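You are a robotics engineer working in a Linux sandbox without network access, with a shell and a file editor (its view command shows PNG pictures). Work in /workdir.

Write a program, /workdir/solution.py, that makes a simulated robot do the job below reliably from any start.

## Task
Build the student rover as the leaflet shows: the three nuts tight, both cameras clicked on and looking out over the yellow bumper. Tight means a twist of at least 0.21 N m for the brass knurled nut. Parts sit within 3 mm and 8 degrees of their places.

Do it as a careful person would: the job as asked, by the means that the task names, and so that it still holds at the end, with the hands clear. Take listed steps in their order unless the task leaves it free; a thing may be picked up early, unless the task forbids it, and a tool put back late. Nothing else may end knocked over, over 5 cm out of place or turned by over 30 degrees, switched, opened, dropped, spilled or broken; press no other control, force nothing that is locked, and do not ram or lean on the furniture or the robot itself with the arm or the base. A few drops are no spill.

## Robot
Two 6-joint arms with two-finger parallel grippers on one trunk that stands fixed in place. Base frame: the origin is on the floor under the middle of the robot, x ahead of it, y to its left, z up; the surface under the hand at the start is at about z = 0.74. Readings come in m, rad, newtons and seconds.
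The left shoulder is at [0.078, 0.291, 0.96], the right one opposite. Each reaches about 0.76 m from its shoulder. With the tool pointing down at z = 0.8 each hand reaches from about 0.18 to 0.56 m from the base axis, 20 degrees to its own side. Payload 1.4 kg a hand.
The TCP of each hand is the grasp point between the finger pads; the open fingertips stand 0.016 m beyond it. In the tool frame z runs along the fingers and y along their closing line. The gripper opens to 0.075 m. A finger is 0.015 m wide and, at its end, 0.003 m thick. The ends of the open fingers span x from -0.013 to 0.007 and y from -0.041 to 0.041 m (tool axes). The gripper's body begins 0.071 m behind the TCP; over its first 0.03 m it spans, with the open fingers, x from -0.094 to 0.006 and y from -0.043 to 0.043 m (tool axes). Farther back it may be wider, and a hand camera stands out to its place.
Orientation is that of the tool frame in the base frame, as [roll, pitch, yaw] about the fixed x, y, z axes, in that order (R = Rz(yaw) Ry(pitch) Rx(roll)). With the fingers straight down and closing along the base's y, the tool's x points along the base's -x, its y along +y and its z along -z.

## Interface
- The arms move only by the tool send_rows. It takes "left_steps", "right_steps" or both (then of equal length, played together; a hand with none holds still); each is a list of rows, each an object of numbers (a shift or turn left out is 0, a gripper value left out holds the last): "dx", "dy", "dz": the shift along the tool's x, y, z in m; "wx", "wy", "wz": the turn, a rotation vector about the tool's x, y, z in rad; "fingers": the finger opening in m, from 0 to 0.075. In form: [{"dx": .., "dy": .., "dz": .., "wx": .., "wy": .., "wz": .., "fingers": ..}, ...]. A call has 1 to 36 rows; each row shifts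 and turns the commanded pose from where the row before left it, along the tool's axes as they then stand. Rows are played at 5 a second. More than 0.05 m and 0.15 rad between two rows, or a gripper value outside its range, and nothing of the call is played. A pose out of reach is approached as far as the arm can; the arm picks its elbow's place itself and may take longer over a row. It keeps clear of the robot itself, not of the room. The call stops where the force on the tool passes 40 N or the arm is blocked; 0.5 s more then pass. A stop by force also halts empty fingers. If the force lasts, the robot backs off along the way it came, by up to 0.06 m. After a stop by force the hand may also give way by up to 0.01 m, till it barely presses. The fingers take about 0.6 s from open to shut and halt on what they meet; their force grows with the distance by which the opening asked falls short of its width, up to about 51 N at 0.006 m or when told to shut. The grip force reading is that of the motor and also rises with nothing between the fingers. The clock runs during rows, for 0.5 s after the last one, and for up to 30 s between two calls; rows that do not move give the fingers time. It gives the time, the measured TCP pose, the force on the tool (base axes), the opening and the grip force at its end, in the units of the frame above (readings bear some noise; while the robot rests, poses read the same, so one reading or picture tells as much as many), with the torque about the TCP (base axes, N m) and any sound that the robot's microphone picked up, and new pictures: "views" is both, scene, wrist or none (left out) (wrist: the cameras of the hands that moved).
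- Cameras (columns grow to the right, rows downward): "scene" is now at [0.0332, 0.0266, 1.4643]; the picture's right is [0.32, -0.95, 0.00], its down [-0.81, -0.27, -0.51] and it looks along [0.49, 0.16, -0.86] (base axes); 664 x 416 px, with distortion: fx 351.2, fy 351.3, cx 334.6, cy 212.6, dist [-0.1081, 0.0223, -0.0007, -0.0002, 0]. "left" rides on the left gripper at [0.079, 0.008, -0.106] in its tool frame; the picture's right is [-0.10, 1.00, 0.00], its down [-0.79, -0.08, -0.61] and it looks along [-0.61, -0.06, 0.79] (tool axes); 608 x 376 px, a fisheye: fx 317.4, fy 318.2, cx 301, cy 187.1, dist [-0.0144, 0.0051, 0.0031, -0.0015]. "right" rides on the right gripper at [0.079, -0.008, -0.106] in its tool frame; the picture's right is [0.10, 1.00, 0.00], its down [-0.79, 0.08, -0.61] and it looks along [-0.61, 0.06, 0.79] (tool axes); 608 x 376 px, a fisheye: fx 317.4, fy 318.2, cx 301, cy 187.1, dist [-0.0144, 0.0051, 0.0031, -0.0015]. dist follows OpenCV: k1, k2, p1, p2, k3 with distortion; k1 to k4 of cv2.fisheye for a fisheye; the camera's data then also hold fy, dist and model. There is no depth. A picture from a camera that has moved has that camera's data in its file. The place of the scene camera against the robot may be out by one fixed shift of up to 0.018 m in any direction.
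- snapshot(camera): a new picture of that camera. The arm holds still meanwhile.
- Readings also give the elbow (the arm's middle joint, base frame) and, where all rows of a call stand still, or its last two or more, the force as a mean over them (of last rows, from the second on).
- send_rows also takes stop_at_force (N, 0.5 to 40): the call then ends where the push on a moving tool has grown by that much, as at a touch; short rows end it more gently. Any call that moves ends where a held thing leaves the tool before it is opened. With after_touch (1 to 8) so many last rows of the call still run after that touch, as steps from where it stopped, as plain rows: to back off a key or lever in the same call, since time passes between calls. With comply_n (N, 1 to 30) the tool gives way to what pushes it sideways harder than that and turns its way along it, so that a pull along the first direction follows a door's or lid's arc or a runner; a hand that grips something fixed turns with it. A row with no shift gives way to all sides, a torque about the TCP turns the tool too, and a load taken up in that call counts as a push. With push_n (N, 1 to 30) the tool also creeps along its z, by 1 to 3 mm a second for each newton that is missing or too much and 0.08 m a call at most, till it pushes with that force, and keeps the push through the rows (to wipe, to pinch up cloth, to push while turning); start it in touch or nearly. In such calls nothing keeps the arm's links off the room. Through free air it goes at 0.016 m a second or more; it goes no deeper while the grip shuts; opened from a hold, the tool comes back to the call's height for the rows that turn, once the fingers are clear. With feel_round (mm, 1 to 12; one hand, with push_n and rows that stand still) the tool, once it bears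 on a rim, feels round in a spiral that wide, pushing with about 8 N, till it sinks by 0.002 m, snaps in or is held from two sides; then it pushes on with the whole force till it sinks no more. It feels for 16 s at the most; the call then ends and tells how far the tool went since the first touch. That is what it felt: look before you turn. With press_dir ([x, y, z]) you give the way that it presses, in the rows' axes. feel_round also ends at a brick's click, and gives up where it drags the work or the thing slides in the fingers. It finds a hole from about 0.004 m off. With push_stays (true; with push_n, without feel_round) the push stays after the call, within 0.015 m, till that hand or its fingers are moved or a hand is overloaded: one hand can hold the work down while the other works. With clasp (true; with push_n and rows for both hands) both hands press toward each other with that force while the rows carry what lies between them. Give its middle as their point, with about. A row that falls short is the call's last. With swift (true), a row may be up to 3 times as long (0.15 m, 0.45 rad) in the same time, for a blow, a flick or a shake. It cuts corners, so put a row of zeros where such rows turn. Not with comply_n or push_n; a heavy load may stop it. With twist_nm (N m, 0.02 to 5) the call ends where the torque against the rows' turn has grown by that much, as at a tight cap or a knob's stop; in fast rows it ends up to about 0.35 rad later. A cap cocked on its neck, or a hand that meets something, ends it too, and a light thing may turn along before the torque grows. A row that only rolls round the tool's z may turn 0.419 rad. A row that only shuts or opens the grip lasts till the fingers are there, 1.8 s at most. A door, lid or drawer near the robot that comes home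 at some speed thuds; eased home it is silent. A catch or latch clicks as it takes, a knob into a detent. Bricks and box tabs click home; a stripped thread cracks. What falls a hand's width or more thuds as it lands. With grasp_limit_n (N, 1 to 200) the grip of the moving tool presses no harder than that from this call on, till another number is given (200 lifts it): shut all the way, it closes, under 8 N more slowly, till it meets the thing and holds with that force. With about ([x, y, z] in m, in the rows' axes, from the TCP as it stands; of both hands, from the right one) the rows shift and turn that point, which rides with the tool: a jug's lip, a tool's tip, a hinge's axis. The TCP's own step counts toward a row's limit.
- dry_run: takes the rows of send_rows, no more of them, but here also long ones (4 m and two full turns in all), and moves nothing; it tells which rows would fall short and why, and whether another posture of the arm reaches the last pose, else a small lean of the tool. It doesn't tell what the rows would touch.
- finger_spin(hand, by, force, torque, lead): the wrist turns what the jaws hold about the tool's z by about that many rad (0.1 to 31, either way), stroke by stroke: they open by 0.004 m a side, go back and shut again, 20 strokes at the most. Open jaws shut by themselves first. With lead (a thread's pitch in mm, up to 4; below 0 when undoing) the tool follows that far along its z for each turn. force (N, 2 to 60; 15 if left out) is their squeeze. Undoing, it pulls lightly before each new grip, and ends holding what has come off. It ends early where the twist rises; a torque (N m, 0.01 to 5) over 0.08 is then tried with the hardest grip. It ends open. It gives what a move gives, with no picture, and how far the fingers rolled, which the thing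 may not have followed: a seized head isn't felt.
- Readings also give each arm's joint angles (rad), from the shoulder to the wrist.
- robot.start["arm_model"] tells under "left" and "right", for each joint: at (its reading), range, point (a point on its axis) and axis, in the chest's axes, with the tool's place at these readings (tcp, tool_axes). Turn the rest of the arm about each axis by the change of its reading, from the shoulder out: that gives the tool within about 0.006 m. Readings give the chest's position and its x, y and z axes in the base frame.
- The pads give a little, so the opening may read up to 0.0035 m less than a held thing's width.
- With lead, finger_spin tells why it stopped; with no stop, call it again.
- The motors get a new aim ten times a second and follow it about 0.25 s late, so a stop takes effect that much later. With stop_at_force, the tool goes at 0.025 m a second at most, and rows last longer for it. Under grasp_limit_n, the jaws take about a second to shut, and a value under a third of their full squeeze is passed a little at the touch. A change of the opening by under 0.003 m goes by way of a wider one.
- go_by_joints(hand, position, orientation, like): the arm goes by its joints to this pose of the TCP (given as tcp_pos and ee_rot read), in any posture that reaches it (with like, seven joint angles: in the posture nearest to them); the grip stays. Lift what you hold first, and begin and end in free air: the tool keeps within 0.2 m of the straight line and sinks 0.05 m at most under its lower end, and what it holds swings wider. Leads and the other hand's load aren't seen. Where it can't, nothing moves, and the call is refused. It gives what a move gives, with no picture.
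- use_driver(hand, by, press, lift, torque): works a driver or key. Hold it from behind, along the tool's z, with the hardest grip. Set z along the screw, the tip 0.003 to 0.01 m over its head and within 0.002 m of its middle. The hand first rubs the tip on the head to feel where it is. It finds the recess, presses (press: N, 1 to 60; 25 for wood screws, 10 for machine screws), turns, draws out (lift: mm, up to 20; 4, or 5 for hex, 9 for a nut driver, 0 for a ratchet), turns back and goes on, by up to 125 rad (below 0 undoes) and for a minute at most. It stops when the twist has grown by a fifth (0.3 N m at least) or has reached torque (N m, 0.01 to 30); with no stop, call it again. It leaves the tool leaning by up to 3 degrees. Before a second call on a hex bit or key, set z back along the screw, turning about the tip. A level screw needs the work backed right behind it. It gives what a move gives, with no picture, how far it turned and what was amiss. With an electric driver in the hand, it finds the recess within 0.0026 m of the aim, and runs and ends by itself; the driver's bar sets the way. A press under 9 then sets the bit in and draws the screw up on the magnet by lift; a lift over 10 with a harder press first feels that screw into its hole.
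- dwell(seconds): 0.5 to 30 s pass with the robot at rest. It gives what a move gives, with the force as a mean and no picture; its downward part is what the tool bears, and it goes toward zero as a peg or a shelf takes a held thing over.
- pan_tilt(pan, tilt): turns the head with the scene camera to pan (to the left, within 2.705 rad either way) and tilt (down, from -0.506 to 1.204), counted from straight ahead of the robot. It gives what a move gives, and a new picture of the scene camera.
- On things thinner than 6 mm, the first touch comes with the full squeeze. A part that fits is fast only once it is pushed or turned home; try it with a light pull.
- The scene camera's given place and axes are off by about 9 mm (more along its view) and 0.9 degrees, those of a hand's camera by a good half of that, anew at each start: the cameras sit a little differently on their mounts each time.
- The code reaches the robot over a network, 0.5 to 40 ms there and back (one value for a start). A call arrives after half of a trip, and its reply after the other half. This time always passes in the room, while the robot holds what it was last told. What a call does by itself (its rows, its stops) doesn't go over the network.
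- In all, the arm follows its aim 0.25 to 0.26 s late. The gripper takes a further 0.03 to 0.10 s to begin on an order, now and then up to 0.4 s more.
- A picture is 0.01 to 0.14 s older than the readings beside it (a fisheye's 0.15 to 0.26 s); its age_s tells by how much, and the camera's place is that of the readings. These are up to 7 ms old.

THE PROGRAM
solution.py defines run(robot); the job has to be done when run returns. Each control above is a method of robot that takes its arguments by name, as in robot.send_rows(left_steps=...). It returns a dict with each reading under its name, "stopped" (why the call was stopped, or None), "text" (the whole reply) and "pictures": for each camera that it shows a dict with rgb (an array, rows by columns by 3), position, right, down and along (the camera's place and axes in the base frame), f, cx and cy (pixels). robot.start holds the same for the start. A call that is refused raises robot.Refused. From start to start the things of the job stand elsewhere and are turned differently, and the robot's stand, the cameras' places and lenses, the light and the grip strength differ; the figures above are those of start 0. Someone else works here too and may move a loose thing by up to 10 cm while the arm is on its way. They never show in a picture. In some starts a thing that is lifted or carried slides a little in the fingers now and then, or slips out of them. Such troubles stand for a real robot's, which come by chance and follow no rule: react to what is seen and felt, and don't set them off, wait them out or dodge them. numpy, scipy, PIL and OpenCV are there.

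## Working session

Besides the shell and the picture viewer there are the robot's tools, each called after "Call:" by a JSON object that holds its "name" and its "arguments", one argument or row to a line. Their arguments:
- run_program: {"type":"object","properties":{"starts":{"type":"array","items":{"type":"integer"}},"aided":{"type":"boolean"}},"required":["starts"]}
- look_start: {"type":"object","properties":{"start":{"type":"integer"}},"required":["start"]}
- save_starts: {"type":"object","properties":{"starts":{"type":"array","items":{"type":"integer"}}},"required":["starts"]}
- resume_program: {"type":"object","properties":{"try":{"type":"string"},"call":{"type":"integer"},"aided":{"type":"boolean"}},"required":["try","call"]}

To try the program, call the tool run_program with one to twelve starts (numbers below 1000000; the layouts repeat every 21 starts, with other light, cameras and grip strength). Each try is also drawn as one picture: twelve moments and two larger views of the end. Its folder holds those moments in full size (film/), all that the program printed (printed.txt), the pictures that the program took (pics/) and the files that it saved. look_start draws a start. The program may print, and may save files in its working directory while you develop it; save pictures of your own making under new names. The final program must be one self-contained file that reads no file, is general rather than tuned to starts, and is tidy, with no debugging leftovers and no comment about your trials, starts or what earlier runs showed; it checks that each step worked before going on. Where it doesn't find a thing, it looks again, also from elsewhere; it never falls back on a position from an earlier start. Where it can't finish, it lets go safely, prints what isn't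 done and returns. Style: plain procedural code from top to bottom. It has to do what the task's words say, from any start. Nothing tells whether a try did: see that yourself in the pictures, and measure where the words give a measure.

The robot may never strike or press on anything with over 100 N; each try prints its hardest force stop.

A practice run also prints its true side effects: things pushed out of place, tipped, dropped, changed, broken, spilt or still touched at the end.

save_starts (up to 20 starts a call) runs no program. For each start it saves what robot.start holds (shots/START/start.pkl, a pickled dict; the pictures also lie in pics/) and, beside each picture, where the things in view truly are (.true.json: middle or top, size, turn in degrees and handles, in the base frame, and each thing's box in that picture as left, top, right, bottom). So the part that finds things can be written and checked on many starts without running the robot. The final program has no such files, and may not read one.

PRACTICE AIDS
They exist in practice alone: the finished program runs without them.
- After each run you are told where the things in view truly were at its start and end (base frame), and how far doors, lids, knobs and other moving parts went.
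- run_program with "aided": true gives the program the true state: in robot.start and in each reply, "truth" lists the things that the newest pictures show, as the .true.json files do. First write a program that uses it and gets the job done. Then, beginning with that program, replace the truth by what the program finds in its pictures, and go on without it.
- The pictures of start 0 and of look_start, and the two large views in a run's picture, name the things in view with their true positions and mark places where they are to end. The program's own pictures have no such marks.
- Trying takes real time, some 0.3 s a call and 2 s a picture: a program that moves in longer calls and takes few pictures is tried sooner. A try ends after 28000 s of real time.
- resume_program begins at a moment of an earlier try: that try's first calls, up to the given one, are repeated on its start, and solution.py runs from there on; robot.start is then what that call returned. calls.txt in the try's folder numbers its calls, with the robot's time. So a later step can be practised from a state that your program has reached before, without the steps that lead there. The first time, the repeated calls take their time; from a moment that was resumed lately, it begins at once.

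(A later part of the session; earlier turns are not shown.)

Call:
{"name": "run_program", "arguments": {
  "starts": [4],
  "aided": true
}}

```text
start 4: the program ran to its end; ended at 206 s after 108 calls; force stops 1, the hardest at 40 N; side effects: none; picture: runs/005_start4/film.png
truly, at the start (base frame, m): round drive base middle [0.485, 0.219, 0.826], turned -97.0 degrees; blue battery pack middle [0.462, 0.04, 0.755], turned -97.0 degrees; blue battery pack middle [0.433, -0.018, 0.755], turned -91.0 degrees; short black post middle [0.534, 0.02, 0.774], turned -90.0 degrees; long silver post middle [0.586, 0.02, 0.782], turned -90.0 degrees; short black post middle [0.534, -0.03, 0.774], turned -90.0 degrees; long silver post middle [0.586, -0.03, 0.782], turned -90.0 degrees; short black post middle [0.534, -0.08, 0.774], turned -90.0 degrees; long silver post middle [0.586, -0.08, 0.782], turned -90.0 degrees; plywood deck middle [0.339, 0.501, 0.748], turned -93.0 degrees; mini computer middle [0.454, -0.101, 0.754], turned -84.0 degrees; black top deck middle [0.538, 0.455, 0.75], turned -88.0 degrees; mast rod middle [0.534, -0.13, 0.789], turned -90.0 degrees; mast rod middle [0.586, -0.13, 0.789], turned -90.0 degrees; red crossbar middle [0.306, 0.251, 0.751], turned -79.0 degrees; brass knurled nut middle [0.353, 0.043, 0.748], turned 166.0 degrees
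truly, at the end (base frame, m): round drive base middle [0.485, 0.219, 0.826], turned -97.0 degrees; blue battery pack middle [0.462, 0.04, 0.755], turned -97.0 degrees; blue battery pack middle [0.431, -0.021, 0.755], turned -85.0 degrees; short black post middle [0.534, 0.02, 0.774], turned -90.0 degrees; long silver post middle [0.586, 0.02, 0.782], turned -90.0 degrees; short black post middle [0.534, -0.03, 0.774], turned -90.0 degrees; long silver post middle [0.586, -0.03, 0.782], turned -90.0 degrees; short black post middle [0.534, -0.08, 0.774], turned -90.0 degrees; long silver post middle [0.586, -0.08, 0.782], turned -90.0 degrees; plywood deck middle [0.339, 0.501, 0.748], turned -93.0 degrees; mini computer middle [0.449, -0.112, 0.754], turned -76.0 degrees; black top deck middle [0.538, 0.455, 0.75], turned -88.0 degrees; mast rod middle [0.534, -0.131, 0.789], turned -97.0 degrees; mast rod middle [0.586, -0.13, 0.789], turned -90.0 degrees; red crossbar middle [0.295, 0.251, 0.751], turned -94.0 degrees; brass knurled nut middle [0.353, 0.043, 0.748], turned 166.0 degrees
 [  1.5   1.5 -12.9] [-0.05  1.15  1.13] dq [ -1.  39. -14.  -4. -13. -16.] None [7.0, 3.2, -0.9] 0.075 181.2
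90 mast right [ 0.5121 -0.1424  0.8568] err [ -0.6  -3.4 -16. ] [-1.16  1.9  -0.97] dq [  0.  43. -15.   8.  16.   9.] None [5.7, 3.0, -1.2] 0.075 182.8
91 mast right [ 0.5228 -0.1488  0.8588] err [ 1.2 -1.2  0.5] [-0.79 -0.61 -0.85] dq [  4.  -8.  10. -14.  22.  13.] None [-8.9, -0.7, -0.8] 0.075 184.7
92  right [ 0.5  -0.2   1.02] err [  3.8  -3.5 -18.5] [-0.57  1.61  0.44] dq [-11.  32.  21. -27.  -9. -17.] None [0.7, -1.1, -2.4] 0.075 187.4
93  left [0.5  0.45 1.05] err [-43.6  -4.   20.8] [-0.06 -5.27  1.84] dq [ -47. -236.  250. -101.  -39.   13.] None [-5.7, -2.2, -3.4] 0.075 190.2
94 fing left [0.5  0.45 1.05] err [-43.4  -4.1  21. ] [-0.06 -5.32  1.78] dq [ -47. -236.  250. -102.  -39.   13.] None [-6.1, -1.6, -3.7] 0.075 191.3
95 fing left [0.5  0.45 1.05] err [-43.1  -4.1  21.6] [ 0.05 -5.49  1.44] dq [ -47. -236.  250. -104.  -42.    8.] None [-4.3, -0.5, -3.1] 0.0601 192.7
96 fing left [0.5  0.45 1.05] err [-42.3  -3.8  22.4] [ 0.09 -5.61  1.48] dq [ -47. -234.  247. -104.  -42.    8.] None [-5.7, -1.2, -4.1] 0.045 194.0
97 fing left [0.5  0.45 1.05] err [-42.2  -3.8  22.5] [ 0.04 -5.61  1.38] dq [ -47. -234.  245. -104.  -42.    8.] None [-3.3, -1.6, -3.6] 0.03 195.3
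98 fing left [0.5  0.45 1.05] err [-42.1  -3.8  22.6] [ 0.05 -5.72  1.38] dq [ -47. -234.  245. -104.  -42.    8.] None [-3.8, -1.4, -3.6] 0.016 196.7
99 fing left [0.5  0.45 1.05] err [-42.   -3.9  22.8] [ 0.14 -5.72  1.47] dq [ -47. -234.  245. -104.  -42.    8.] None [-3.7, -2.7, -2.5] 0.0 198.0
100 fing right [ 0.5  -0.2   1.02] err [  3.8  -2.7 -16.5] [-0.57  1.32  0.32] dq [ -9.  30.  17. -25.  -7. -15.] None [1.0, -0.3, -2.4] 0.075 199.2
101 fing right [ 0.5  -0.2   1.02] err [  3.9  -2.7 -16.2] [-0.48  1.32  0.39] dq [ -9.  30.  17. -25.  -9. -15.] None [3.5, 0.1, -0.3] 0.0601 200.5
102 fing right [ 0.5  -0.2   1.02] err [  2.8  -2.9 -16.6] [-0.57  1.61  0.44] dq [ -9.  30.  17. -20.  -9. -15.] None [-0.9, -0.8, -2.6] 0.045 201.9
103 fing right [ 0.5  -0.2   1.02] err [  2.9  -2.8 -16.3] [-0.52  1.49  0.36] dq [ -9.  28.  16. -20.  -9. -13.] None [2.7, 0.3, -0.9] 0.03 203.2
104 fing right [ 0.5  -0.2   1.02] err [  2.9  -2.7 -16.1] [-0.48  1.49  0.39] dq [ -9.  28.  16. -20.  -9. -13.] None [2.3, 0.6, -1.9] 0.016 204.6
105 fing right [ 0.5  -0.2   1.02] err [  3.1  -2.6 -15.8] [-0.48  1.49  0.39] dq [ -9.  28.  16. -20.  -9. -13.] None [2.3, -0.5, -1.4] 0.0 205.9
```

```bash
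cd /workdir; ls runs; cat $(ls -d runs/* | tail -1)/printed.txt; df -h .
```

```text
002_start1
004_start4
005_start4
{'stopped': None, 'text': 'every row is in reach', 'every row is in reach': '', 'truth': [{'name': 'round drive base', 'centre': [0.485, 0.219, 0.826], 'size': [0.22, 0.22, 0.171], 'yaw': -97.0, 'tilt': 0, 'foot_top_z': [0.74, 0.911]}, {'name': 'blue battery pack', 'centre': [0.462, 0.04, 0.755], 'size': [0.034, 0.066, 0.03], 'yaw': -97.0, 'tilt': 0, 'foot_top_z': [0.74, 0.77]}, {'name': 'blue battery pack', 'centre': [0.433, -0.018, 0.755], 'size': [0.034, 0.066, 0.03], 'yaw': -91.0, 'tilt': 0, 'foot_top_z': [0.74, 0.77]}, {'name': 'short black post', 'centre': [0.534, 0.02, 0.774], 'size': [0.016, 0.016, 0.04], 'yaw': -90.0, 'tilt': 0, 'foot_top_z': [0.754, 0.794]}, {'name': 'long silver post', 'centre': [0.586, 0.02, 0.782], 'size': [0.016, 0.016, 0.055], 'yaw': -90.0, 'tilt': 0, 'foot_top_z': [0.754, 0.809]}, {'name': 'short black post', 'centre': [0.534, -0.03, 0.774], 'size': [0.016, 0.016, 0.04], 'yaw': -90.0, 'tilt': 0, 'foot_top_z': [0.754, 0.794]}, {'name': 'long silver post', 'centre': [0.586, -0.03, 0.782], 'size': [0.016, 0.016, 0.055], 'yaw': -90.0, 'tilt': 0, 'foot_top_z': [0.754, 0.809]}, {'name': 'short black post', 'centre': [0.534, -0.08, 0.774], 'size': [0.016, 0.016, 0.04], 'yaw': -90.0, 'tilt': 0, 'foot_top_z': [0.754, 0.794]}, {'name': 'long silver post', 'centre': [0.586, -0.08, 0.782], 'size': [0.016, 0.016, 0.055], 'yaw': -90.0, 'tilt': 0, 'foot_top_z': [0.754, 0.809]}, {'name': 'plywood deck', 'centre': [0.339, 0.501, 0.748], 'size': [0.188, 0.14, 0.017], 'yaw': -93.0, 'tilt': 0, 'foot_top_z': [0.74, 0.757]}, {'name': 'mini computer', 'centre': [0.454, -0.101, 0.754], 'size': [0.074, 0.048, 0.028], 'yaw': -84.0, 'tilt': 0, 'foot_top_z':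 [0.74, 0.768]}, {'name': 'black top deck', 'centre': [0.538, 0.455, 0.75], 'size': [0.188, 0.14, 0.02], 'yaw': -88.0, 'tilt': 0, 'foot_top_z': [0.74, 0.76]}, {'name': 'mast rod', 'centre': [0.534, -0.13, 0.789], 'size': [0.013, 0.013, 0.094], 'yaw': -90.0, 'tilt': 0, 'foot_top_z': [0.742, 0.836]}, {'name': 'mast rod', 'centre': [0.586, -0.13, 0.789], 'size': [0.013, 0.013, 0.094], 'yaw': -90.0, 'tilt': 0, 'foot_top_z': [0.742, 0.836]}, {'name': 'red crossbar', 'centre': [0.306, 0.251, 0.751], 'size': [0.104, 0.02, 0.022], 'yaw': -79.0, 'tilt': 0, 'foot_top_z': [0.74, 0.762]}, {'name': 'brass knurled nut', 'centre': [0.353, 0.043, 0.748], 'size': [0.028, 0.028, 0.016], 'yaw': 166.0, 'tilt': 0, 'foot_top_z': [0.74, 0.756]}], 'pictures': {}}
{'stopped': None, 'text': 'left hand would fall short: row 1 (row 1: joint 4 at its end (1 is at the shoulder); short by 0.369 m and 0.0 rad; no clear posture reaches the last pose from here)', 'left hand would fall short': 'row 1 (row 1: joint 4 at its end (1 is at the shoulder); short by 0.369 m and 0.0 rad; no clear posture reaches the last pose from here)', 'truth': [{'name': 'round drive base', 'centre': [0.485, 0.219, 0.826], 'size': [0.22, 0.22, 0.171], 'yaw': -97.0, 'tilt': 0, 'foot_top_z': [0.74, 0.911]}, {'name': 'blue battery pack', 'centre': [0.462, 0.04, 0.755], 'size': [0.034, 0.066, 0.03], 'yaw': -97.0, 'tilt': 0, 'foot_top_z': [0.74, 0.77]}, {'name': 'blue battery pack', 'centre': [0.433, -0.018, 0.755], 'size': [0.034, 0.066, 0.03], 'yaw': -91.0, 'tilt': 0, 'foot_top_z': [0.74, 0.77]}, {'name': 'short black post', 'centre': [0.534, 0.02, 0.774], 'size': [0.016, 0.016, 0.04], 'yaw': -90.0, 'tilt': 0, 'foot_top_z': [0.754, 0.794]}, {'name': 'long silver post', 'centre': [0.586, 0.02, 0.782], 'size': [0.016, 0.016, 0.055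], 'yaw': -90.0, 'tilt': 0, 'foot_top_z': [0.754, 0.809]}, {'name': 'short black post', 'centre': [0.534, -0.03, 0.774], 'size': [0.016, 0.016, 0.04], 'yaw': -90.0, 'tilt': 0, 'foot_top_z': [0.754, 0.794]}, {'name': 'long silver post', 'centre': [0.586, -0.03, 0.782], 'size': [0.016, 0.016, 0.055], 'yaw': -90.0, 'tilt': 0, 'foot_top_z': [0.754, 0.809]}, {'name': 'short black post', 'centre': [0.534, -0.08, 0.774], 'size': [0.016, 0.016, 0.04], 'yaw': -90.0, 'tilt': 0, 'foot_top_z': [0.754, 0.794]}, {'name': 'long silver post', 'centre': [0.586, -0.08, 0.782], 'size': [0.016, 0.016, 0.055], 'yaw': -90.0, 'tilt': 0, 'foot_top_z': [0.754, 0.809]}, {'name': 'plywood deck', 'centre': [0.339, 0.501, 0.748], 'size': [0.188, 0.14, 0.017], 'yaw': -93.0, 'tilt': 0, 'foot_top_z': [0.74, 0.757]}, {'name': 'mini computer', 'centre': [0.454, -0.101, 0.754], 'size': [0.074, 0.048, 0.028], 'yaw': -84.0, 'tilt': 0, 'foot_top_z': [0.74, 0.768]}, {'name': 'black top deck', 'centre': [0.538, 0.455, 0.75], 'size': [0.188, 0.14, 0.02], 'yaw': -88.0, 'tilt': 0, 'foot_top_z': [0.74, 0.76]}, {'name': 'mast rod', 'centre': [0.534, -0.13, 0.789], 'size': [0.013, 0.013, 0.094], 'yaw': -90.0, 'tilt': 0, 'foot_top_z': [0.742, 0.836]}, {'name': 'mast rod', 'centre': [0.586, -0.13, 0.789], 'size': [0.013, 0.013, 0.094], 'yaw': -90.0, 'tilt': 0, 'foot_top_z': [0.742, 0.836]}, {'name': 'red crossbar', 'centre': [0.306, 0.251, 0.751], 'size': [0.104, 0.02, 0.022], 'yaw': -79.0, 'tilt': 0, 'foot_top_z': [0.74, 0.762]}, {'name': 'brass knurled nut', 'centre': [0.353, 0.043, 0.748], 'size': [0.028, 0.028, 0.016], 'yaw': 166.0, 'tilt': 0, 'foot_top_z': [0.74, 0.756]}], 'pictures': {}}
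0  right [ 0.3 -0.3  1. ] err [ 5.3 -0.8 -2.8] [-0.61 -0.23 -0.32] dq [  3.  16.  -7. -13.  10.  10.] None [5.2, 0.5, 1.8] 0.075 2.2
1  left [0.4  0.3  1.06] err [ -4.6   0.1 -11.3] [0.32 2.5  0.79] dq [ 5. 12. 20. 10. 14. 13.] None [0.5, -1.7, -2.9] 0.075 4.5
2  left [0.65 0.3  1.04] err [-7.  -2.  -3.3] [-0.33  1.5   0.72] dq [  5. -12.  13.  26.  12.  14.] None [-7.6, -0.1, -2.3] 0.075 7.3
3 leaf left [0.735 0.41  1.03 ] err [ 0.2  1.4 -0.2] [-0.14  0.29  0.58] dq [  1.  19. -40.  25.   8.   5.] None [8.2, 0.3, 3.4] 0.075 9.2
4 leaf left [0.735 0.32  1.03 ] err [ -2.9  -1.1 -30.6] [-0.2   3.57  0.1 ] dq [ 2. 27. 23. 12.  1.  2.] None [1.4, -0.3, -2.9] 0.075 10.8
5 leaf left [0.735 0.22  1.03 ] err [ 0.8 -0.4 -2.9] [-0.13  0.1  -0.25] dq [ 0.  8. -5.  0. -6. -0.] None [-0.8, 0.5, -1.0] 0.075 12.5
SKIP leaf left [0.735 0.13  1.03 ] 0.8 [0.22 1.08 0.38 0.55 1.58 0.  ]
SKIP leaf left [0.7  0.13 0.98] 0.8 [0.23 1.16 0.28 0.79 1.59 0.01]
6 leaf left [0.7  0.22 0.98] err [4.6 2.3 9.6] [-0.21 -1.9  -0.23] dq [ -6.  -6.  -4. -22. -10.  -6.] None [6.0, -0.8, 2.7] 0.075 14.1
7 leaf left [0.7  0.32 0.98] err [ 1.4  0.8 -9.1] [-0.04  0.72  0.32] dq [ 1. 21. -9.  0.  4.  4.] None [7.7, 0.2, 0.6] 0.075 15.8
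8 leaf left [0.7  0.41 0.98] err [-1.5  2.4  6.7] [ 0.2  -0.86  0.84] dq [ -2. -31.  39. -26.  10.   7.] None [-7.8, -1.1, -2.6] 0.075 17.4
9  left [0.62 0.42 0.98] err [ 4.7  1.1 -8.9] [0.17 0.01 1.  ] dq [  3.  22.  -7. -18.  12.  14.] None [9.8, 2.0, 2.2] 0.075 18.9
10 leaf left [0.68 0.42 0.85] err [-6.4  4.8  1.6] [0.38 1.02 0.29] dq [ -8. -17.  17.  15.   5.  -8.] None [-11.7, -1.8, -0.1] 0.075 20.9
11 leaf left [0.68 0.32 0.85] err [-0.1  3.4 -6.2] [0.06 0.52 1.04] dq [ -4.  16. -10.   1.   8.  10.] None [6.1, -0.6, -0.7] 0.075 22.6
12  left [0.62 0.4  0.98] err [ 5.8 -1.1 -9.6] [-0.06 -0.13 -0.84] dq [  2.  27. -10. -17. -10. -11.] None [9.2, 2.2, 1.4] 0.075 24.7
13  left [0.42 0.3  1.  ] err [ 1.8  1.5 -7.1] [-0.35  0.46 -0.45] dq [ -7.  13.  12. -17. -11. -12.] None [0.3, 1.4, -2.3] 0.075 27.3
14 base left [0.3577 0.227  0.9096] err [-0.5  0.2 -2.2] [-0.08  1.09 -0.41] dq [ -4.  16. -10.  12. -11. -10.] None [5.5, -0.3, 2.5] 0.075 29.2
15 base left [0.3904 0.227  0.9388] err [-1.7  0.5 -0.1] [ 0.72 -0.67  0.44] dq [  6. -17.  22. -15.  16.  11.] None [-6.5, 0.5, -2.8] 0.075 30.9
SKIP base left [0.42954378 0.22695276 0.95857817] 0.8 [0.17 0.7  1.01 1.55 1.55 0.17]
16 base left [0.4372 0.2695 0.9531] err [-2.8 -3.6  1.7] [-0.58 -0.28  0.51] dq [  4. -16.  19.  -7. -11.  12.] None [-10.5, 0.6, -3.0] 0.075 33.0
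17 base left [0.4561 0.3217 0.93  ] err [-0.9  1.5 -6.4] [0.66 1.43 0.51] dq [ 1. 23. -8.  7. 11. 10.] None [6.9, 1.0, 1.2] 0.075 35.0
18 base left [0.3926 0.3069 0.9096] err [ 0.4  1.  -3.2] [ 0.85  0.86 -1.08] dq [  6.  19. -10.  10.  12. -18.] None [5.1, -0.6, 0.5] 0.075 36.9
19 base left [0.3787 0.227  0.93  ] err [-2.7  0.6 -0.8] [-0.49 -0.2  -0.69] dq [ -5. -13.  20. -13. -11. -14.] None [-5.7, 1.4, -2.1] 0.075 39.0
20 base left [0.3795 0.1672 0.9203] err [-4.3  2.2 -1.4] [-0.28  0.55 -0.39] dq [ -6. -12.  21.  -6. -10. -13.] None [-4.9, 3.3, -1.4] 0.075 41.0
21 base left [0.427  0.1807 0.9531] err [-0.9  1.5  0.7] [ 0.69 -0.87  0.32] dq [  3. -20.  25. -17.  14.   8.] None [-6.2, 0.1, -2.0] 0.075 42.7
22 base left [0.4494 0.1445 0.9465] err [0.7 1.2 4.2] [-0.75 -0.37 -0.29] dq [ -8.  -7.  -3.  -0. -11. -13.] None [3.2, -0.4, 2.7] 0.075 44.7
23  left [0.3  0.4  0.97] err [ 5.9  0.7 -3. ] [-0.15 -0.18  0.89] dq [  1.  20. -13. -12.  -4.  16.] None [5.2, 1.6, 1.3] 0.075 47.6
24 top left [0.4922 0.4513 0.8781] err [4.2 3.2 5.2] [ 0.3  -1.46  0.92] dq [ -5.   0. -25.  -1.  -4.  10.] None [4.8, 2.7, 1.8] 0.075 50.1
SKIP top left [0.54384716 0.45902872 0.85604147] 0.2 [-0.32  2.39  1.08  9.34  1.58 -0.14]
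SKIP top left [0.54933826 0.45814343 0.81643006] 0.2 [-0.32  2.58  0.68  9.46  1.58 -0.14]
SKIP top left [0.53384388 0.45448459 0.79841519] 0.6000000000000001 [-0.31  1.41  0.28  1.62  1.57 -0.14]
25 top left [0.5084 0.4557 0.8005] err [-16.7  -5.7 -20.7] [-0.99  3.89  0.58] dq [ 1. 30. 28. 10.  9. 10.] None [-0.7, -2.1, -2.9] 0.075 51.9
26 top left [0.5269 0.4627 0.8161] err [-2.7  0.5 -7.3] [-0.86  0.75  1.09] dq [ -7.  30. -29.  18. -11.  11.] None [7.3, 2.3, -0.9] 0.075 54.1
27 top left [0.5153 0.4432 0.8127] err [ -5.6  -4.8 -13.5] [-1.16  1.88 -1.22] dq [  4.  29.   0.   6. -13. -16.] None [5.0, 0.2, -3.1] 0.075 56.8
28 top left [0.4922 0.4513 0.8781] err [ 6.2  1.3 11. ] [ 1.53 -2.17  0.43] dq [  5. -25.  -2. -17.  12.  12.] None [0.0, -0.8, 1.1] 0.075 58.5
29 ply left [0.2932 0.4973 0.8781] err [-8.6 -4.4 -9.4] [-0.82  2.41  0.47] dq [ 1. 21. 20.  1. 12.  9.] None [0.1, -0.4, -1.7] 0.075 60.9
30 ply left [0.3448 0.505  0.856 ] err [-0.5  1.2  1. ] [-0.16 -1.14 -0.1 ] dq [ -7. -18.  20. -18. -10. -11.] None [-7.9, -4.1, 0.0] 0.075 62.4
31 ply left [0.3503 0.5041 0.8164] err [1.5 2.9 7.1] [-0.   -1.11  0.07] dq [ -6. -18.  -5.   3.  -8. -10.] None [-1.5, -0.1, 1.7] 0.075 63.8
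32 ply left [0.3348 0.5005 0.7984] err [-3.3 -1.6 -5.2] [-0.2   1.65  0.29] dq [ 4. 23. -8. 12. 14.  9.] None [4.6, 2.0, -1.2] 0.075 65.3
33 ply left [0.3094 0.5017 0.8005] err [-2.3 -0.3 -4.4] [-0.2   1.32  0.65] dq [ 3. 20. -5.  3. 15. 11.] None [3.7, 2.1, -2.1] 0.075 67.1
34 ply left [0.3279 0.5087 0.8161] err [-2.4 -0.5  0.7] [-0.31 -0.74  1.32] dq [ -9. -13.  16. -12. -12.  12.] None [-5.4, -3.1, 0.5] 0.075 69.2
35 ply left [0.3163 0.4892 0.8127] err [-0.7 -1.1 -5.1] [-0.53  1.12 -1.02] dq [  4.  25. -13.   8.   3. -13.] None [3.8, 2.2, -0.9] 0.075 72.0
36 ply left [0.2932 0.4973 0.8781] err [-1.4 -5.  -9.8] [-1.27  0.7   0.47] dq [  3.  21.  15. -13. -11.  13.] None [0.1, -0.7, -3.3] 0.075 73.7
37 bar left [0.25   0.2581 0.8482] err [3.1 3.5 2.9] [ 0.31 -1.01 -0.32] dq [ -9. -14.  -3.   1.  10. -16.] None [1.3, 0.9, 1.2] 0.075 76.4
38 bar left [0.3171 0.2513 0.7734] err [-4.9  0.4 26. ] [ 0.62  1.4  -0.16] dq [  3. -54.  -3.  81.   6.   3.] None [-6.1, 0.4, 12.8] 0.0747 78.2
39 bar left [0.3067 0.2513 0.7755] err [-6.3  2.3 -2. ] [-0.2   2.43 -0.05] dq [ -9.  23. -11.  29.  -6. -12.] None [3.8, 0.6, -1.1] 0.075 79.7
40 bar left [0.3068 0.2509 0.7755] err [-1.1 -2.3 -2.8] [-0.91  0.74  1.3 ] dq [ -5.  13.  -7.   2. -21.  11.] None [3.9, -0.8, -0.8] 0.075 81.7
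41 bar left [0.3057 0.254  0.7848] err [-2.3  0.3 -4.9] [-0.06  1.22  1.25] dq [ -6.  27. -13.   8. -10.  14.] None [4.0, -0.5, -2.7] 0.075 83.8
42 bar left [0.2981 0.2766 0.7867] err [-1.   1.1 -3.1] [1.   0.58 0.36] dq [ 7. 18. -4. -3. 18. 11.] None [3.7, -1.4, -2.1] 0.075 85.6
43 bar left [0.2611 0.2851 0.8482] err [-2.   0.3 -2.5] [-0.82 -0.22 -0.3 ] dq [ -6.  -8.  18. -17. -11. -13.] None [-4.9, 1.6, 0.3] 0.075 87.9
44 white left [0.264  0.1171 0.8532] err [-0.6  4.1 -1.9] [ 0.37 -1.12 -0.67] dq [ -0. -15.  23. -19.  17. -10.] None [-4.4, 2.8, -0.3] 0.075 90.0
45 white left [0.3311 0.1103 0.7784] err [-1.1 -3.1  8.4] [ 0.45 -5.59  0.1 ] dq [  23. -109.  116. -101.   37.   43.] stopped in row 6 (left hand): the force on the tool passed its limit at 40 N (the readings are from after the stop); the commanded pose is now the measured one [5.8, -2.9, 1.5] 0.0749 91.6
46 white left [0.3207 0.1103 0.7805] err [-1.4 -2.9  2.3] [ 0.44 -5.3   0.15] dq [ 30. -74.  90. -94.  49.  38.] None [4.7, -1.7, -0.9] 0.075 93.2
47 white left [0.3208 0.1099 0.7805] err [-2.  -4.4  7.7] [-0.33 -6.53  1.65] dq [  33.  -99.  109. -105.   55.   69.] None [-5.2, 4.0, 0.8] 0.075 95.1
48 white left [0.3197 0.113  0.7898] err [-3.9 -2.8 -0.2] [ 0.75 -5.2   1.45] dq [ 37. -43.  70. -79.  63.  70.] None [4.4, -3.8, -2.3] 0.075 97.3
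49 white left [0.3121 0.1356 0.7917] err [-3.7 -2.8  2.2] [ 1.32 -5.78  0.82] dq [ 60. -58.  82. -98.  93.  54.] None [3.3, -3.7, -1.4] 0.075 99.2
50 white left [0.2751 0.1441 0.8532] err [-11.9  -3.7   0.3] [-0.25 -6.43 -0.2 ] dq [  62. -112.  124. -106.   54.   66.] None [-4.3, 3.2, -0.1] 0.075 101.6
51 black left [0.239  0.0071 0.8532] err [-5.4 -1.7 -3. ] [ 0.31 -7.31 -0.24] dq [  58.  -80.  103. -105.   97.   61.] None [-3.8, 5.1, 0.2] 0.075 103.5
52 black left [3.061e-01 3.000e-04 7.784e-01] err [ 2.1 -8.6 12.3] [-0.4  -7.83  0.82] dq [  32. -143.  158. -144.   62.   73.] None [-7.3, 4.8, 2.5] 0.0749 105.2
53 black left [2.957e-01 3.000e-04 7.805e-01] err [-7.8  2.4  3.5] [ 1.81 -3.57  0.35] dq [ 33. -60.  77. -43.  62.  45.] None [4.3, -3.8, 1.8] 0.075 106.8
54 black left [ 2.958e-01 -1.000e-04  7.805e-01] err [-0.8 -4.5  6.7] [-0.33 -6.53  1.65] dq [ 33. -86. 102. -98.  74.  72.] None [-4.3, 6.6, 1.0] 0.075 108.7
55 black left [0.2947 0.003  0.7898] err [ 0.6 -6.6  4.1] [-0.71 -6.51  1.31] dq [ 35. -54.  70. -83.  78.  70.] None [-0.2, 0.4, 0.9] 0.075 110.9
56 black left [0.2871 0.0256 0.7917] err [-3.2 -2.4 -3.9] [ 1.73 -6.11  0.7 ] dq [ 62. -16.  57. -84. 118.  43.] None [2.0, -5.7, -2.1] 0.075 112.6
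57 black left [0.2501 0.0341 0.8532] err [-9.4 -3.1 -1.2] [-0.04 -7.37 -0.84] dq [  68.  -87.  113. -105.   93.   66.] None [-3.9, 5.7, 0.3] 0.075 115.2
58 nut left [0.297  0.0501 0.8512] err [-7.8 -3.1 -0.5] [ 1.26 -6.62 -0.59] dq [ 58. -87. 109. -98.  87.  57.] None [4.0, -3.7, 0.3] 0.075 117.1
SKIP nut left [0.36410776 0.04327169 0.77642926] 1.0 [0.54 1.4  0.56 1.63 1.31 0.48]
59 nut left [0.3537 0.0433 0.7785] err [-5.1 -1.5 11.1] [ 1.05 -6.5   0.66] dq [  37. -120.  144. -108.   75.   58.] None [-5.6, 3.4, 0.5] 0.075 118.8
60 nut left [0.3538 0.0429 0.7785] err [-1.6 -4.8 13.3] [-0.65 -6.49  1.34] dq [  28. -117.  134. -111.   58.   60.] None [-5.5, 5.9, 0.7] 0.075 120.8
61 nut left [0.3527 0.046  0.7878] err [-3.1 -4.2  6. ] [ 0.29 -5.75  1.42] dq [ 35. -65.  87. -82.  67.  67.] None [3.9, -3.9, -1.1] 0.075 123.0
62 nut left [0.3451 0.0686 0.7897] err [-4.4 -2.6  1.8] [ 1.62 -5.97  0.77] dq [ 57. -50.  82. -98. 104.  45.] None [4.0, -4.1, -1.4] 0.075 124.7
63 nut left [0.3081 0.0771 0.8512] err [-10.6  -3.4   5.9] [-0.31 -7.07 -0.51] dq [  57. -120.  140. -116.   70.   58.] None [-4.0, 4.4, -0.4] 0.075 127.0
64  left [0.3  0.3  0.98] err [-28.1  -4.5  -4.2] [ 0.92 -5.73  0.54] dq [  30. -198.  189.  -92.   19.   36.] None [0.3, -0.6, -3.5] 0.075 129.8
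65  left [0.25 0.45 0.98] err [-28.9  -7.2  -4.7] [ 0.64 -6.01  0.8 ] dq [ -87. -181.  181.  -85.  -61.  -70.] None [-2.4, -3.3, -3.7] 0.075 131.9
66 comp right [ 0.4038 -0.1268  0.8572] err [ 3.3 -5.4 -1.1] [-0.36 -0.77 -0.33] dq [-10.  -8.  15. -18.  12.  -1.] None [-7.6, -3.8, -0.6] 0.075 134.7
SKIP comp right [ 0.46037704 -0.10006839  0.80313226] 0.4 [0.44 1.2  0.62 1.6  1.54 0.09]
67 comp right [ 0.4442 -0.1018  0.7927] err [4.6 1.2 7.1] [ 0.38 -0.91  0.9 ] dq [ -0.  -7. -20.  11.   0. -16.] None [-0.1, 0.5, 1.7] 0.075 136.4
68 comp right [ 0.4255 -0.1196  0.8026] err [  0.6  -7.3 -12.5] [-1.49  1.45 -1.46] dq [-11.  42. -17.   8.  15.  10.] None [6.6, 1.8, -1.8] 0.075 138.4
69 comp right [ 0.4514 -0.1105  0.7927] err [ 2.  -2.4  1.8] [ 0.67 -0.35 -1.1 ] dq [-10. -10.  10. -11.  -7.  10.] None [-6.7, -4.5, 0.8] 0.075 140.7
70 comp right [ 0.4091 -0.1351  0.8572] err [ -3.5  -2.6 -15.1] [-0.54  1.64  0.96] dq [ -0.  30.  18. -16.  -2. -17.] None [-2.0, -1.1, -2.2] 0.075 142.8
71 bat right [ 0.3828 -0.0438  0.8582] err [ 4.6 -5.   1. ] [-0.09 -1.16  0.51] dq [ -9. -19.  25. -22.  15. -15.] None [-9.0, -6.3, -0.3] 0.075 144.6
SKIP bat right [ 0.43937704 -0.01706839  0.80413226] 0.2 [0.61 1.19 0.56 1.61 1.51 0.26]
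72 bat right [ 0.4232 -0.0188  0.7937] err [1.7 3.6 7.4] [ 0.9  -0.68  1.01] dq [  3. -13.  -7.   1.  -5. -14.] None [-0.8, 0.7, 2.2] 0.075 146.3
73 bat right [ 0.4045 -0.0366  0.8036] err [ -4.4  -6.7 -12.4] [-1.18  2.74 -1.3 ] dq [-11.  37. -14.  28.  -9.  16.] None [5.9, 4.6, 0.3] 0.075 148.3
74 bat right [ 0.4304 -0.0275  0.7937] err [ 4.4 -3.4  2.7] [ 0.26 -0.93 -1.21] dq [ -9. -16.  19. -18.   7.  12.] None [-7.9, -7.1, 1.2] 0.075 150.6
75 bat right [ 0.3881 -0.0521  0.8582] err [  1.3  -3.2 -14.2] [-1.06  0.4   1.1 ] dq [ -0.  30.   5. -19.  14. -17.] None [1.8, 1.9, -0.9] 0.075 152.8
76 black right [ 0.2448 -0.0258  0.8532] err [  2.8  -6.4 -10.1] [-1.72  0.68  0.58] dq [-10.  34.  -4.   1.  12. -17.] None [5.3, 4.6, -0.9] 0.075 154.7
77 black right [0.3014 0.0009 0.7991] err [ 6.7  1.1 -6. ] [ 0.53 -2.02 -0.12] dq [ -3.  -5.  16. -43.  17.   5.] None [-8.2, -6.4, 0.9] 0.075 156.2
78 black right [ 0.2852 -0.0008  0.7887] err [ -6.9 -10.   -4.1] [-1.31  3.6   0.65] dq [-16.  24.  -9.  45. -30. -28.] None [5.3, 3.7, 1.6] 0.0749 158.2
79 black right [ 0.2665 -0.0186  0.7986] err [ -0.6  -5.2 -10.1] [-1.18  2.15 -0.91] dq [-16.  41. -12.  14. -17.   3.] None [3.5, 4.2, -1.5] 0.075 160.1
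80 black right [ 0.2924 -0.0095  0.7887] err [ 4.8 -4.5 -0.3] [-0.05 -0.94 -1.21] dq [-12.  -8.  17. -17.  12.   9.] None [-3.8, -5.8, 1.8] 0.075 162.5
81 black right [ 0.2501 -0.0341  0.8532] err [  0.2  -5.5 -15.8] [-1.69  0.37  1.15] dq [  0.  37.  15. -23.  18. -17.] None [1.7, 1.7, -2.1] 0.075 164.6
82 white right [0.2698 0.0842 0.8532] err [ 6.7 -3.8  0.4] [ 0.2  -1.12  0.35] dq [-11. -16.  24. -20.  16. -15.] None [-7.2, -10.5, -1.9] 0.075 166.4
SKIP white right [0.32637704 0.11093161 0.79913226] 0.2 [0.95 1.38 0.28 1.75 1.44 0.59]
83 white right [0.3102 0.1092 0.7887] err [1.1 3.1 7.9] [ 1.41 -0.22  1.01] dq [ -1. -20.   7. -10. -12. -18.] None [0.6, 0.4, 2.1] 0.075 168.1
84 white right [0.2915 0.0914 0.7986] err [  1.   -6.8 -16.3] [-1.16  1.64 -0.85] dq [-14.  37.   2.  -7. -12.   4.] None [3.8, 6.4, -1.5] 0.075 170.1
85 white right [0.3174 0.1005 0.7887] err [ 3.  -2.2  2. ] [ 0.23 -1.04 -0.7 ] dq [ -4. -28.  47. -32.  12.   9.] None [-7.3, -11.3, 0.4] 0.075 172.4
86 white right [0.2751 0.0759 0.8532] err [  3.   -1.5 -17.1] [-0.96 -0.33  1.38] dq [  1.  33.   8. -28.  16. -20.] None [4.0, 8.1, -0.3] 0.075 174.6
SKIP rack right [ 0.49898161 -0.08409992  0.9123051 ] 0.6000000000000001 [0.65 1.15 0.42 1.63 1.56 0.23]
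SKIP rack right [ 0.53460896 -0.06893199  0.88482468] 0.2 [0.86 1.2  0.47 1.63 1.51 0.36]
87 rack right [ 0.5105 -0.0584  0.8538] err [ 1.2 -2.2 -0.6] [0.32 0.09 0.55] dq [ -6.  -2.   7.  -6.  -9. -16.] None [-10.8, -5.2, -1.2] 0.075 177.5
88 rack right [ 0.515  -0.0972  0.844 ] err [ -0.7  -2.6 -17.5] [-1.4   1.82 -0.57] dq [ -0.  52. -27.  12.  12.   8.] None [8.8, 4.8, -1.4] 0.075 179.7
SKIP rack right [ 0.54445921 -0.1090732   0.86123838] 1.0 [ 0.4   2.24  0.28  9.03  1.44 -0.82]
89 mast right [ 0.4997 -0.1437  0.8822] err [  1.5   1.5 -12.9] [-0.05  1.15  1.13] dq [ -1.  39. -14.  -4. -13. -16.] None [7.0, 3.2, -0.9] 0.075 181.2
90 mast right [ 0.5121 -0.1424  0.8568] err [ -0.6  -3.4 -16. ] [-1.16  1.9  -0.97] dq [  0.  43. -15.   8.  16.   9.] None [5.7, 3.0, -1.2] 0.075 182.8
91 mast right [ 0.5228 -0.1488  0.8588] err [ 1.2 -1.2  0.5] [-0.79 -0.61 -0.85] dq [  4.  -8.  10. -14.  22.  13.] None [-8.9, -0.7, -0.8] 0.075 184.7
92  right [ 0.5  -0.2   1.02] err [  3.8  -3.5 -18.5] [-0.57  1.61  0.44] dq [-11.  32.  21. -27.  -9. -17.] None [0.7, -1.1, -2.4] 0.075 187.4
93  left [0.5  0.45 1.05] err [-43.6  -4.   20.8] [-0.06 -5.27  1.84] dq [ -47. -236.  250. -101.  -39.   13.] None [-5.7, -2.2, -3.4] 0.075 190.2
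94 fing left [0.5  0.45 1.05] err [-43.4  -4.1  21. ] [-0.06 -5.32  1.78] dq [ -47. -236.  250. -102.  -39.   13.] None [-6.1, -1.6, -3.7] 0.075 191.3
95 fing left [0.5  0.45 1.05] err [-43.1  -4.1  21.6] [ 0.05 -5.49  1.44] dq [ -47. -236.  250. -104.  -42.    8.] None [-4.3, -0.5, -3.1] 0.0601 192.7
96 fing left [0.5  0.45 1.05] err [-42.3  -3.8  22.4] [ 0.09 -5.61  1.48] dq [ -47. -234.  247. -104.  -42.    8.] None [-5.7, -1.2, -4.1] 0.045 194.0
97 fing left [0.5  0.45 1.05] err [-42.2  -3.8  22.5] [ 0.04 -5.61  1.38] dq [ -47. -234.  245. -104.  -42.    8.] None [-3.3, -1.6, -3.6] 0.03 195.3
98 fing left [0.5  0.45 1.05] err [-42.1  -3.8  22.6] [ 0.05 -5.72  1.38] dq [ -47. -234.  245. -104.  -42.    8.] None [-3.8, -1.4, -3.6] 0.016 196.7
99 fing left [0.5  0.45 1.05] err [-42.   -3.9  22.8] [ 0.14 -5.72  1.47] dq [ -47. -234.  245. -104.  -42.    8.] None [-3.7, -2.7, -2.5] 0.0 198.0
100 fing right [ 0.5  -0.2   1.02] err [  3.8  -2.7 -16.5] [-0.57  1.32  0.32] dq [ -9.  30.  17. -25.  -7. -15.] None [1.0, -0.3, -2.4] 0.075 199.2
101 fing right [ 0.5  -0.2   1.02] err [  3.9  -2.7 -16.2] [-0.48  1.32  0.39] dq [ -9.  30.  17. -25.  -9. -15.] None [3.5, 0.1, -0.3] 0.0601 200.5
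102 fing right [ 0.5  -0.2   1.02] err [  2.8  -2.9 -16.6] [-0.57  1.61  0.44] dq [ -9.  30.  17. -20.  -9. -15.] None [-0.9, -0.8, -2.6] 0.045 201.9
103 fing right [ 0.5  -0.2   1.02] err [  2.9  -2.8 -16.3] [-0.52  1.49  0.36] dq [ -9.  28.  16. -20.  -9. -13.] None [2.7, 0.3, -0.9] 0.03 203.2
104 fing right [ 0.5  -0.2   1.02] err [  2.9  -2.7 -16.1] [-0.48  1.49  0.39] dq [ -9.  28.  16. -20.  -9. -13.] None [2.3, 0.6, -1.9] 0.016 204.6
105 fing right [ 0.5  -0.2   1.02] err [  3.1  -2.6 -15.8] [-0.48  1.49  0.39] dq [ -9.  28.  16. -20.  -9. -13.] None [2.3, -0.5, -1.4] 0.0 205.9
Filesystem      Size  Used Avail Use% Mounted on
/dev/vda        252G  1.6G   80G   2% /
```

```bash
cd /workdir; cat > dev/tl.py <<'E'
exec(open('/workdir/dev/kin.py').read());exec(open('/workdir/dev/cam.py').read())
def mont(ims,n,out='/tmp/m.png',s=1):
    ims=[cv2.resize(np.ascontiguousarray(i),None,fx=s,fy=s,interpolation=cv2.INTER_CUBIC if s>1 else cv2.INTER_AREA) for i in ims]
    H=max(i.shape[0] for i in ims);W=max(i.shape[1] for i in ims)
    ims=[np.pad(i,((0,H-i.shape[0]),(0,W-i.shape[1]),(0,0))) for i in ims]
    while len(ims)%n: ims.append(ims[0]*0)
    cv2.imwrite(out,np.vstack([np.hstack(ims[i:i+n]) for i in range(0,len(ims),n)])[:,:,::-1])
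def lab(im,t):
    im=np.ascontiguousarray(im).copy(); cv2.putText(im,str(t),(5,18),0,.6,(255,0,255),2); return im
def pic(r): return r['pictures'][r['hand']]
E
cat > /tmp/t.py <<'E'
exec(open('dev/tl.py').read())
L=pickle.load(open('runs/005_start4/log.pkl','rb'))
mont([lab(pic(L[i])['rgb'][::-1,::-1][100:,60:560],i) for i in (4,5,6,7,10,11)],2,s=1.9)
E
python3 /tmp/t.py
```

```text
(no output)
```

View /tmp/m.png

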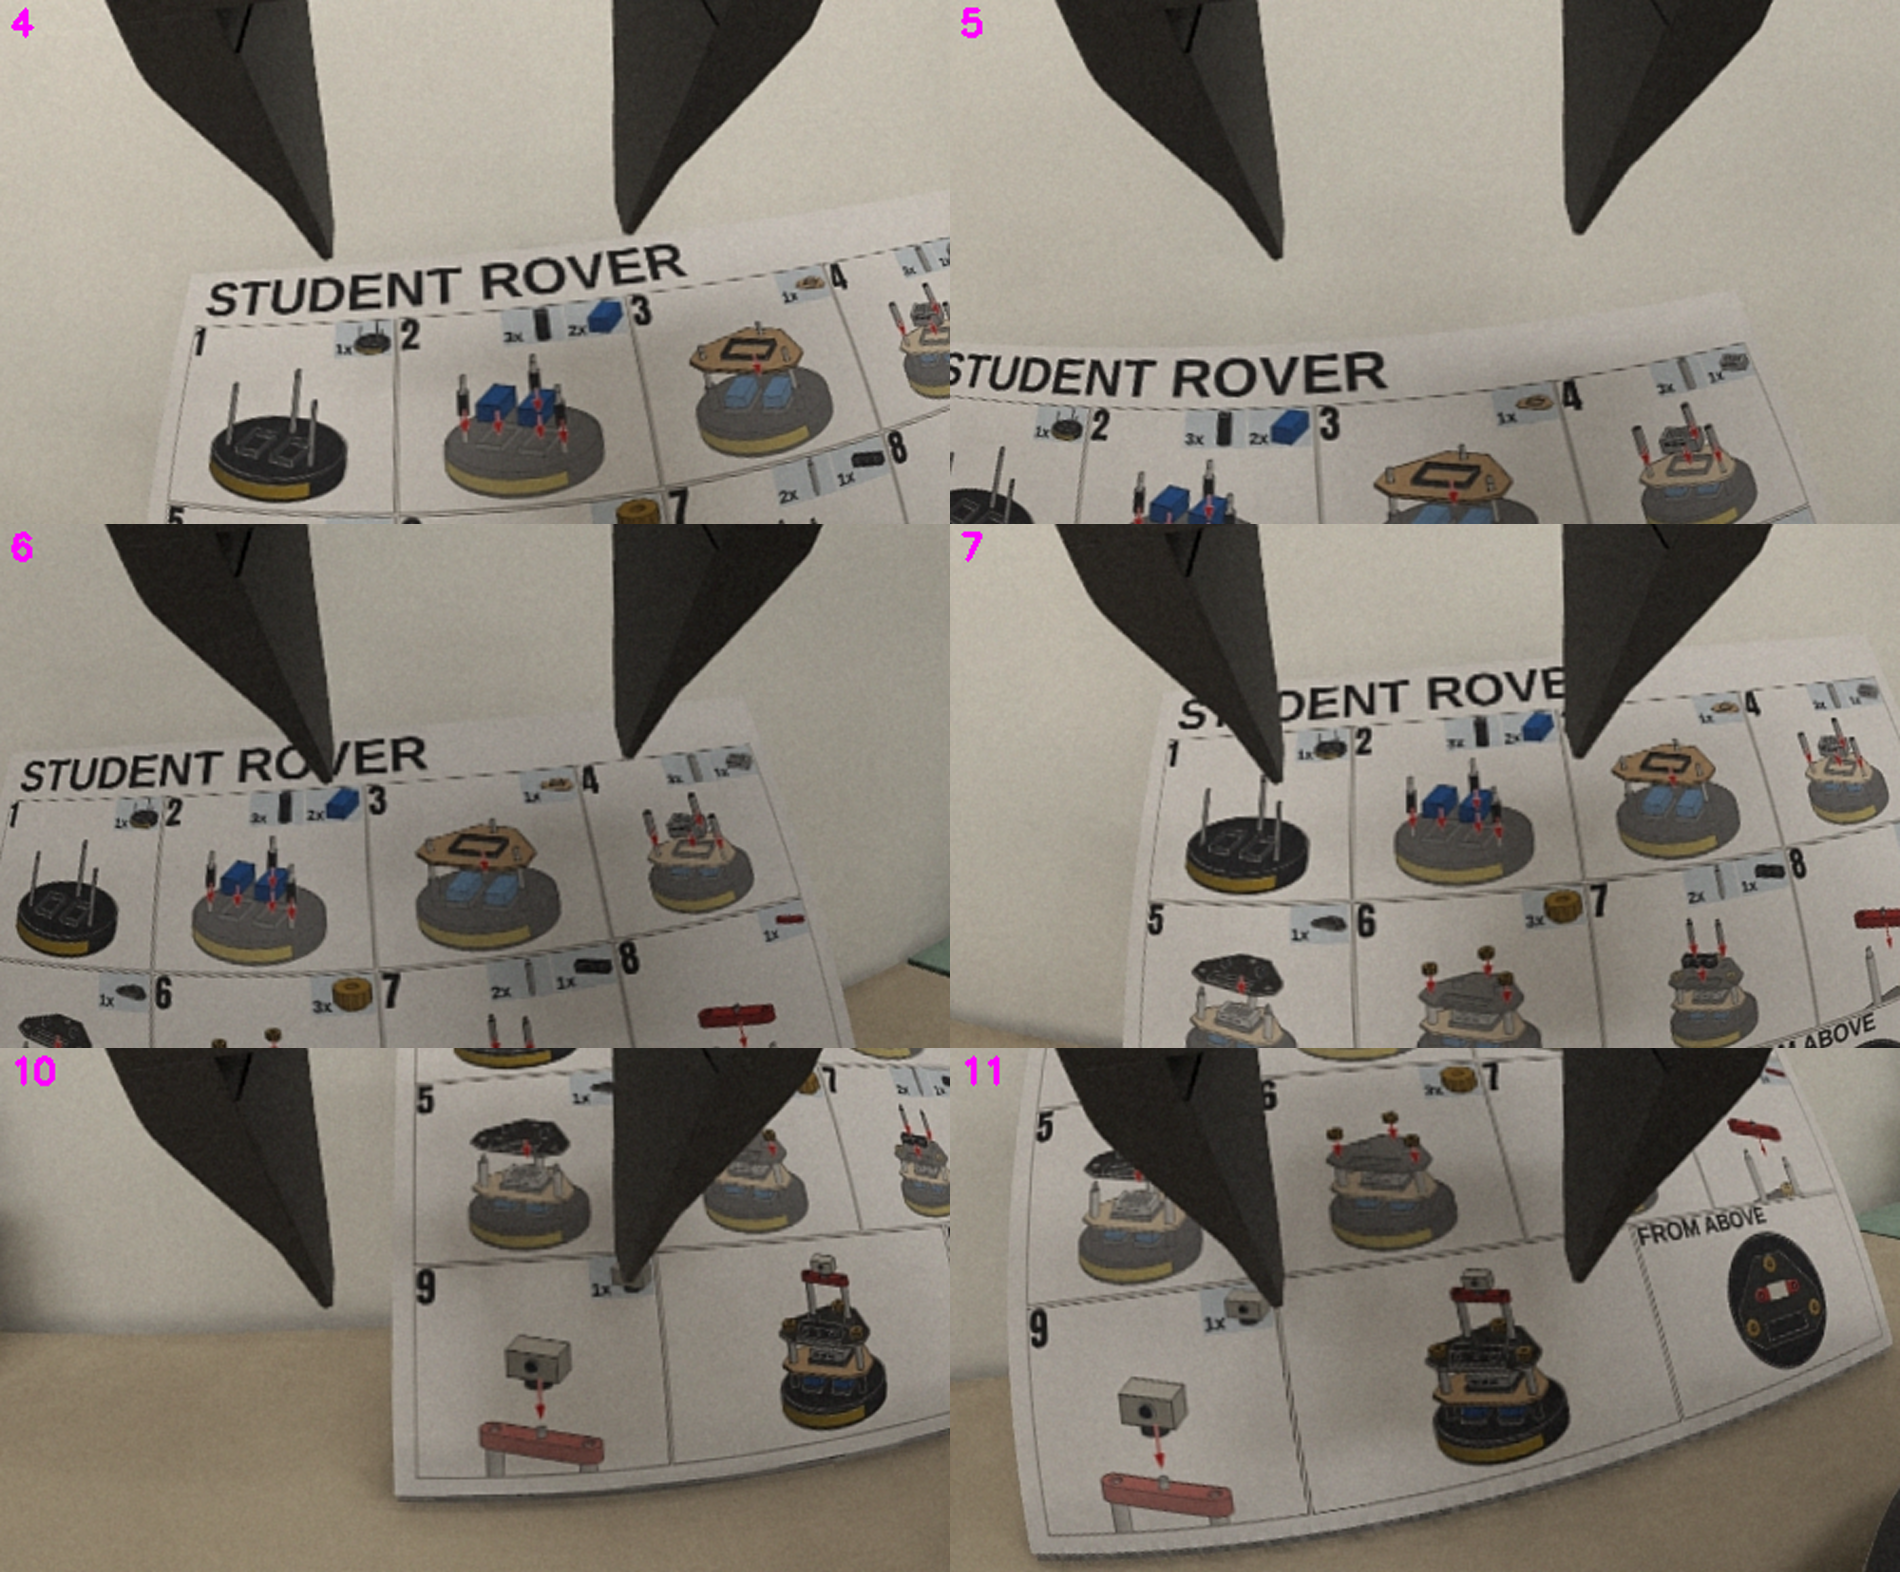

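```bash
cd /workdir; cat > /tmp/t.py <<'E'
exec(open('dev/tl.py').read())
L=pickle.load(open('runs/005_start4/log.pkl','rb'))
g=lambda im:(255*(im/255.)**.7).astype(np.uint8)
mont([lab(g(pic(L[i])['rgb'][::-1,::-1]),i) for i in (14,16,17,22,24,26,29,31,39)],3,out='/tmp/m.png')
mont([lab(g(pic(L[i])['rgb'][::-1,::-1]),i) for i in (42,84,79,62,68,73,87,90,91)],3,out='/tmp/m2.png')
E
python3 /tmp/t.py
```

```text
(no output)
```

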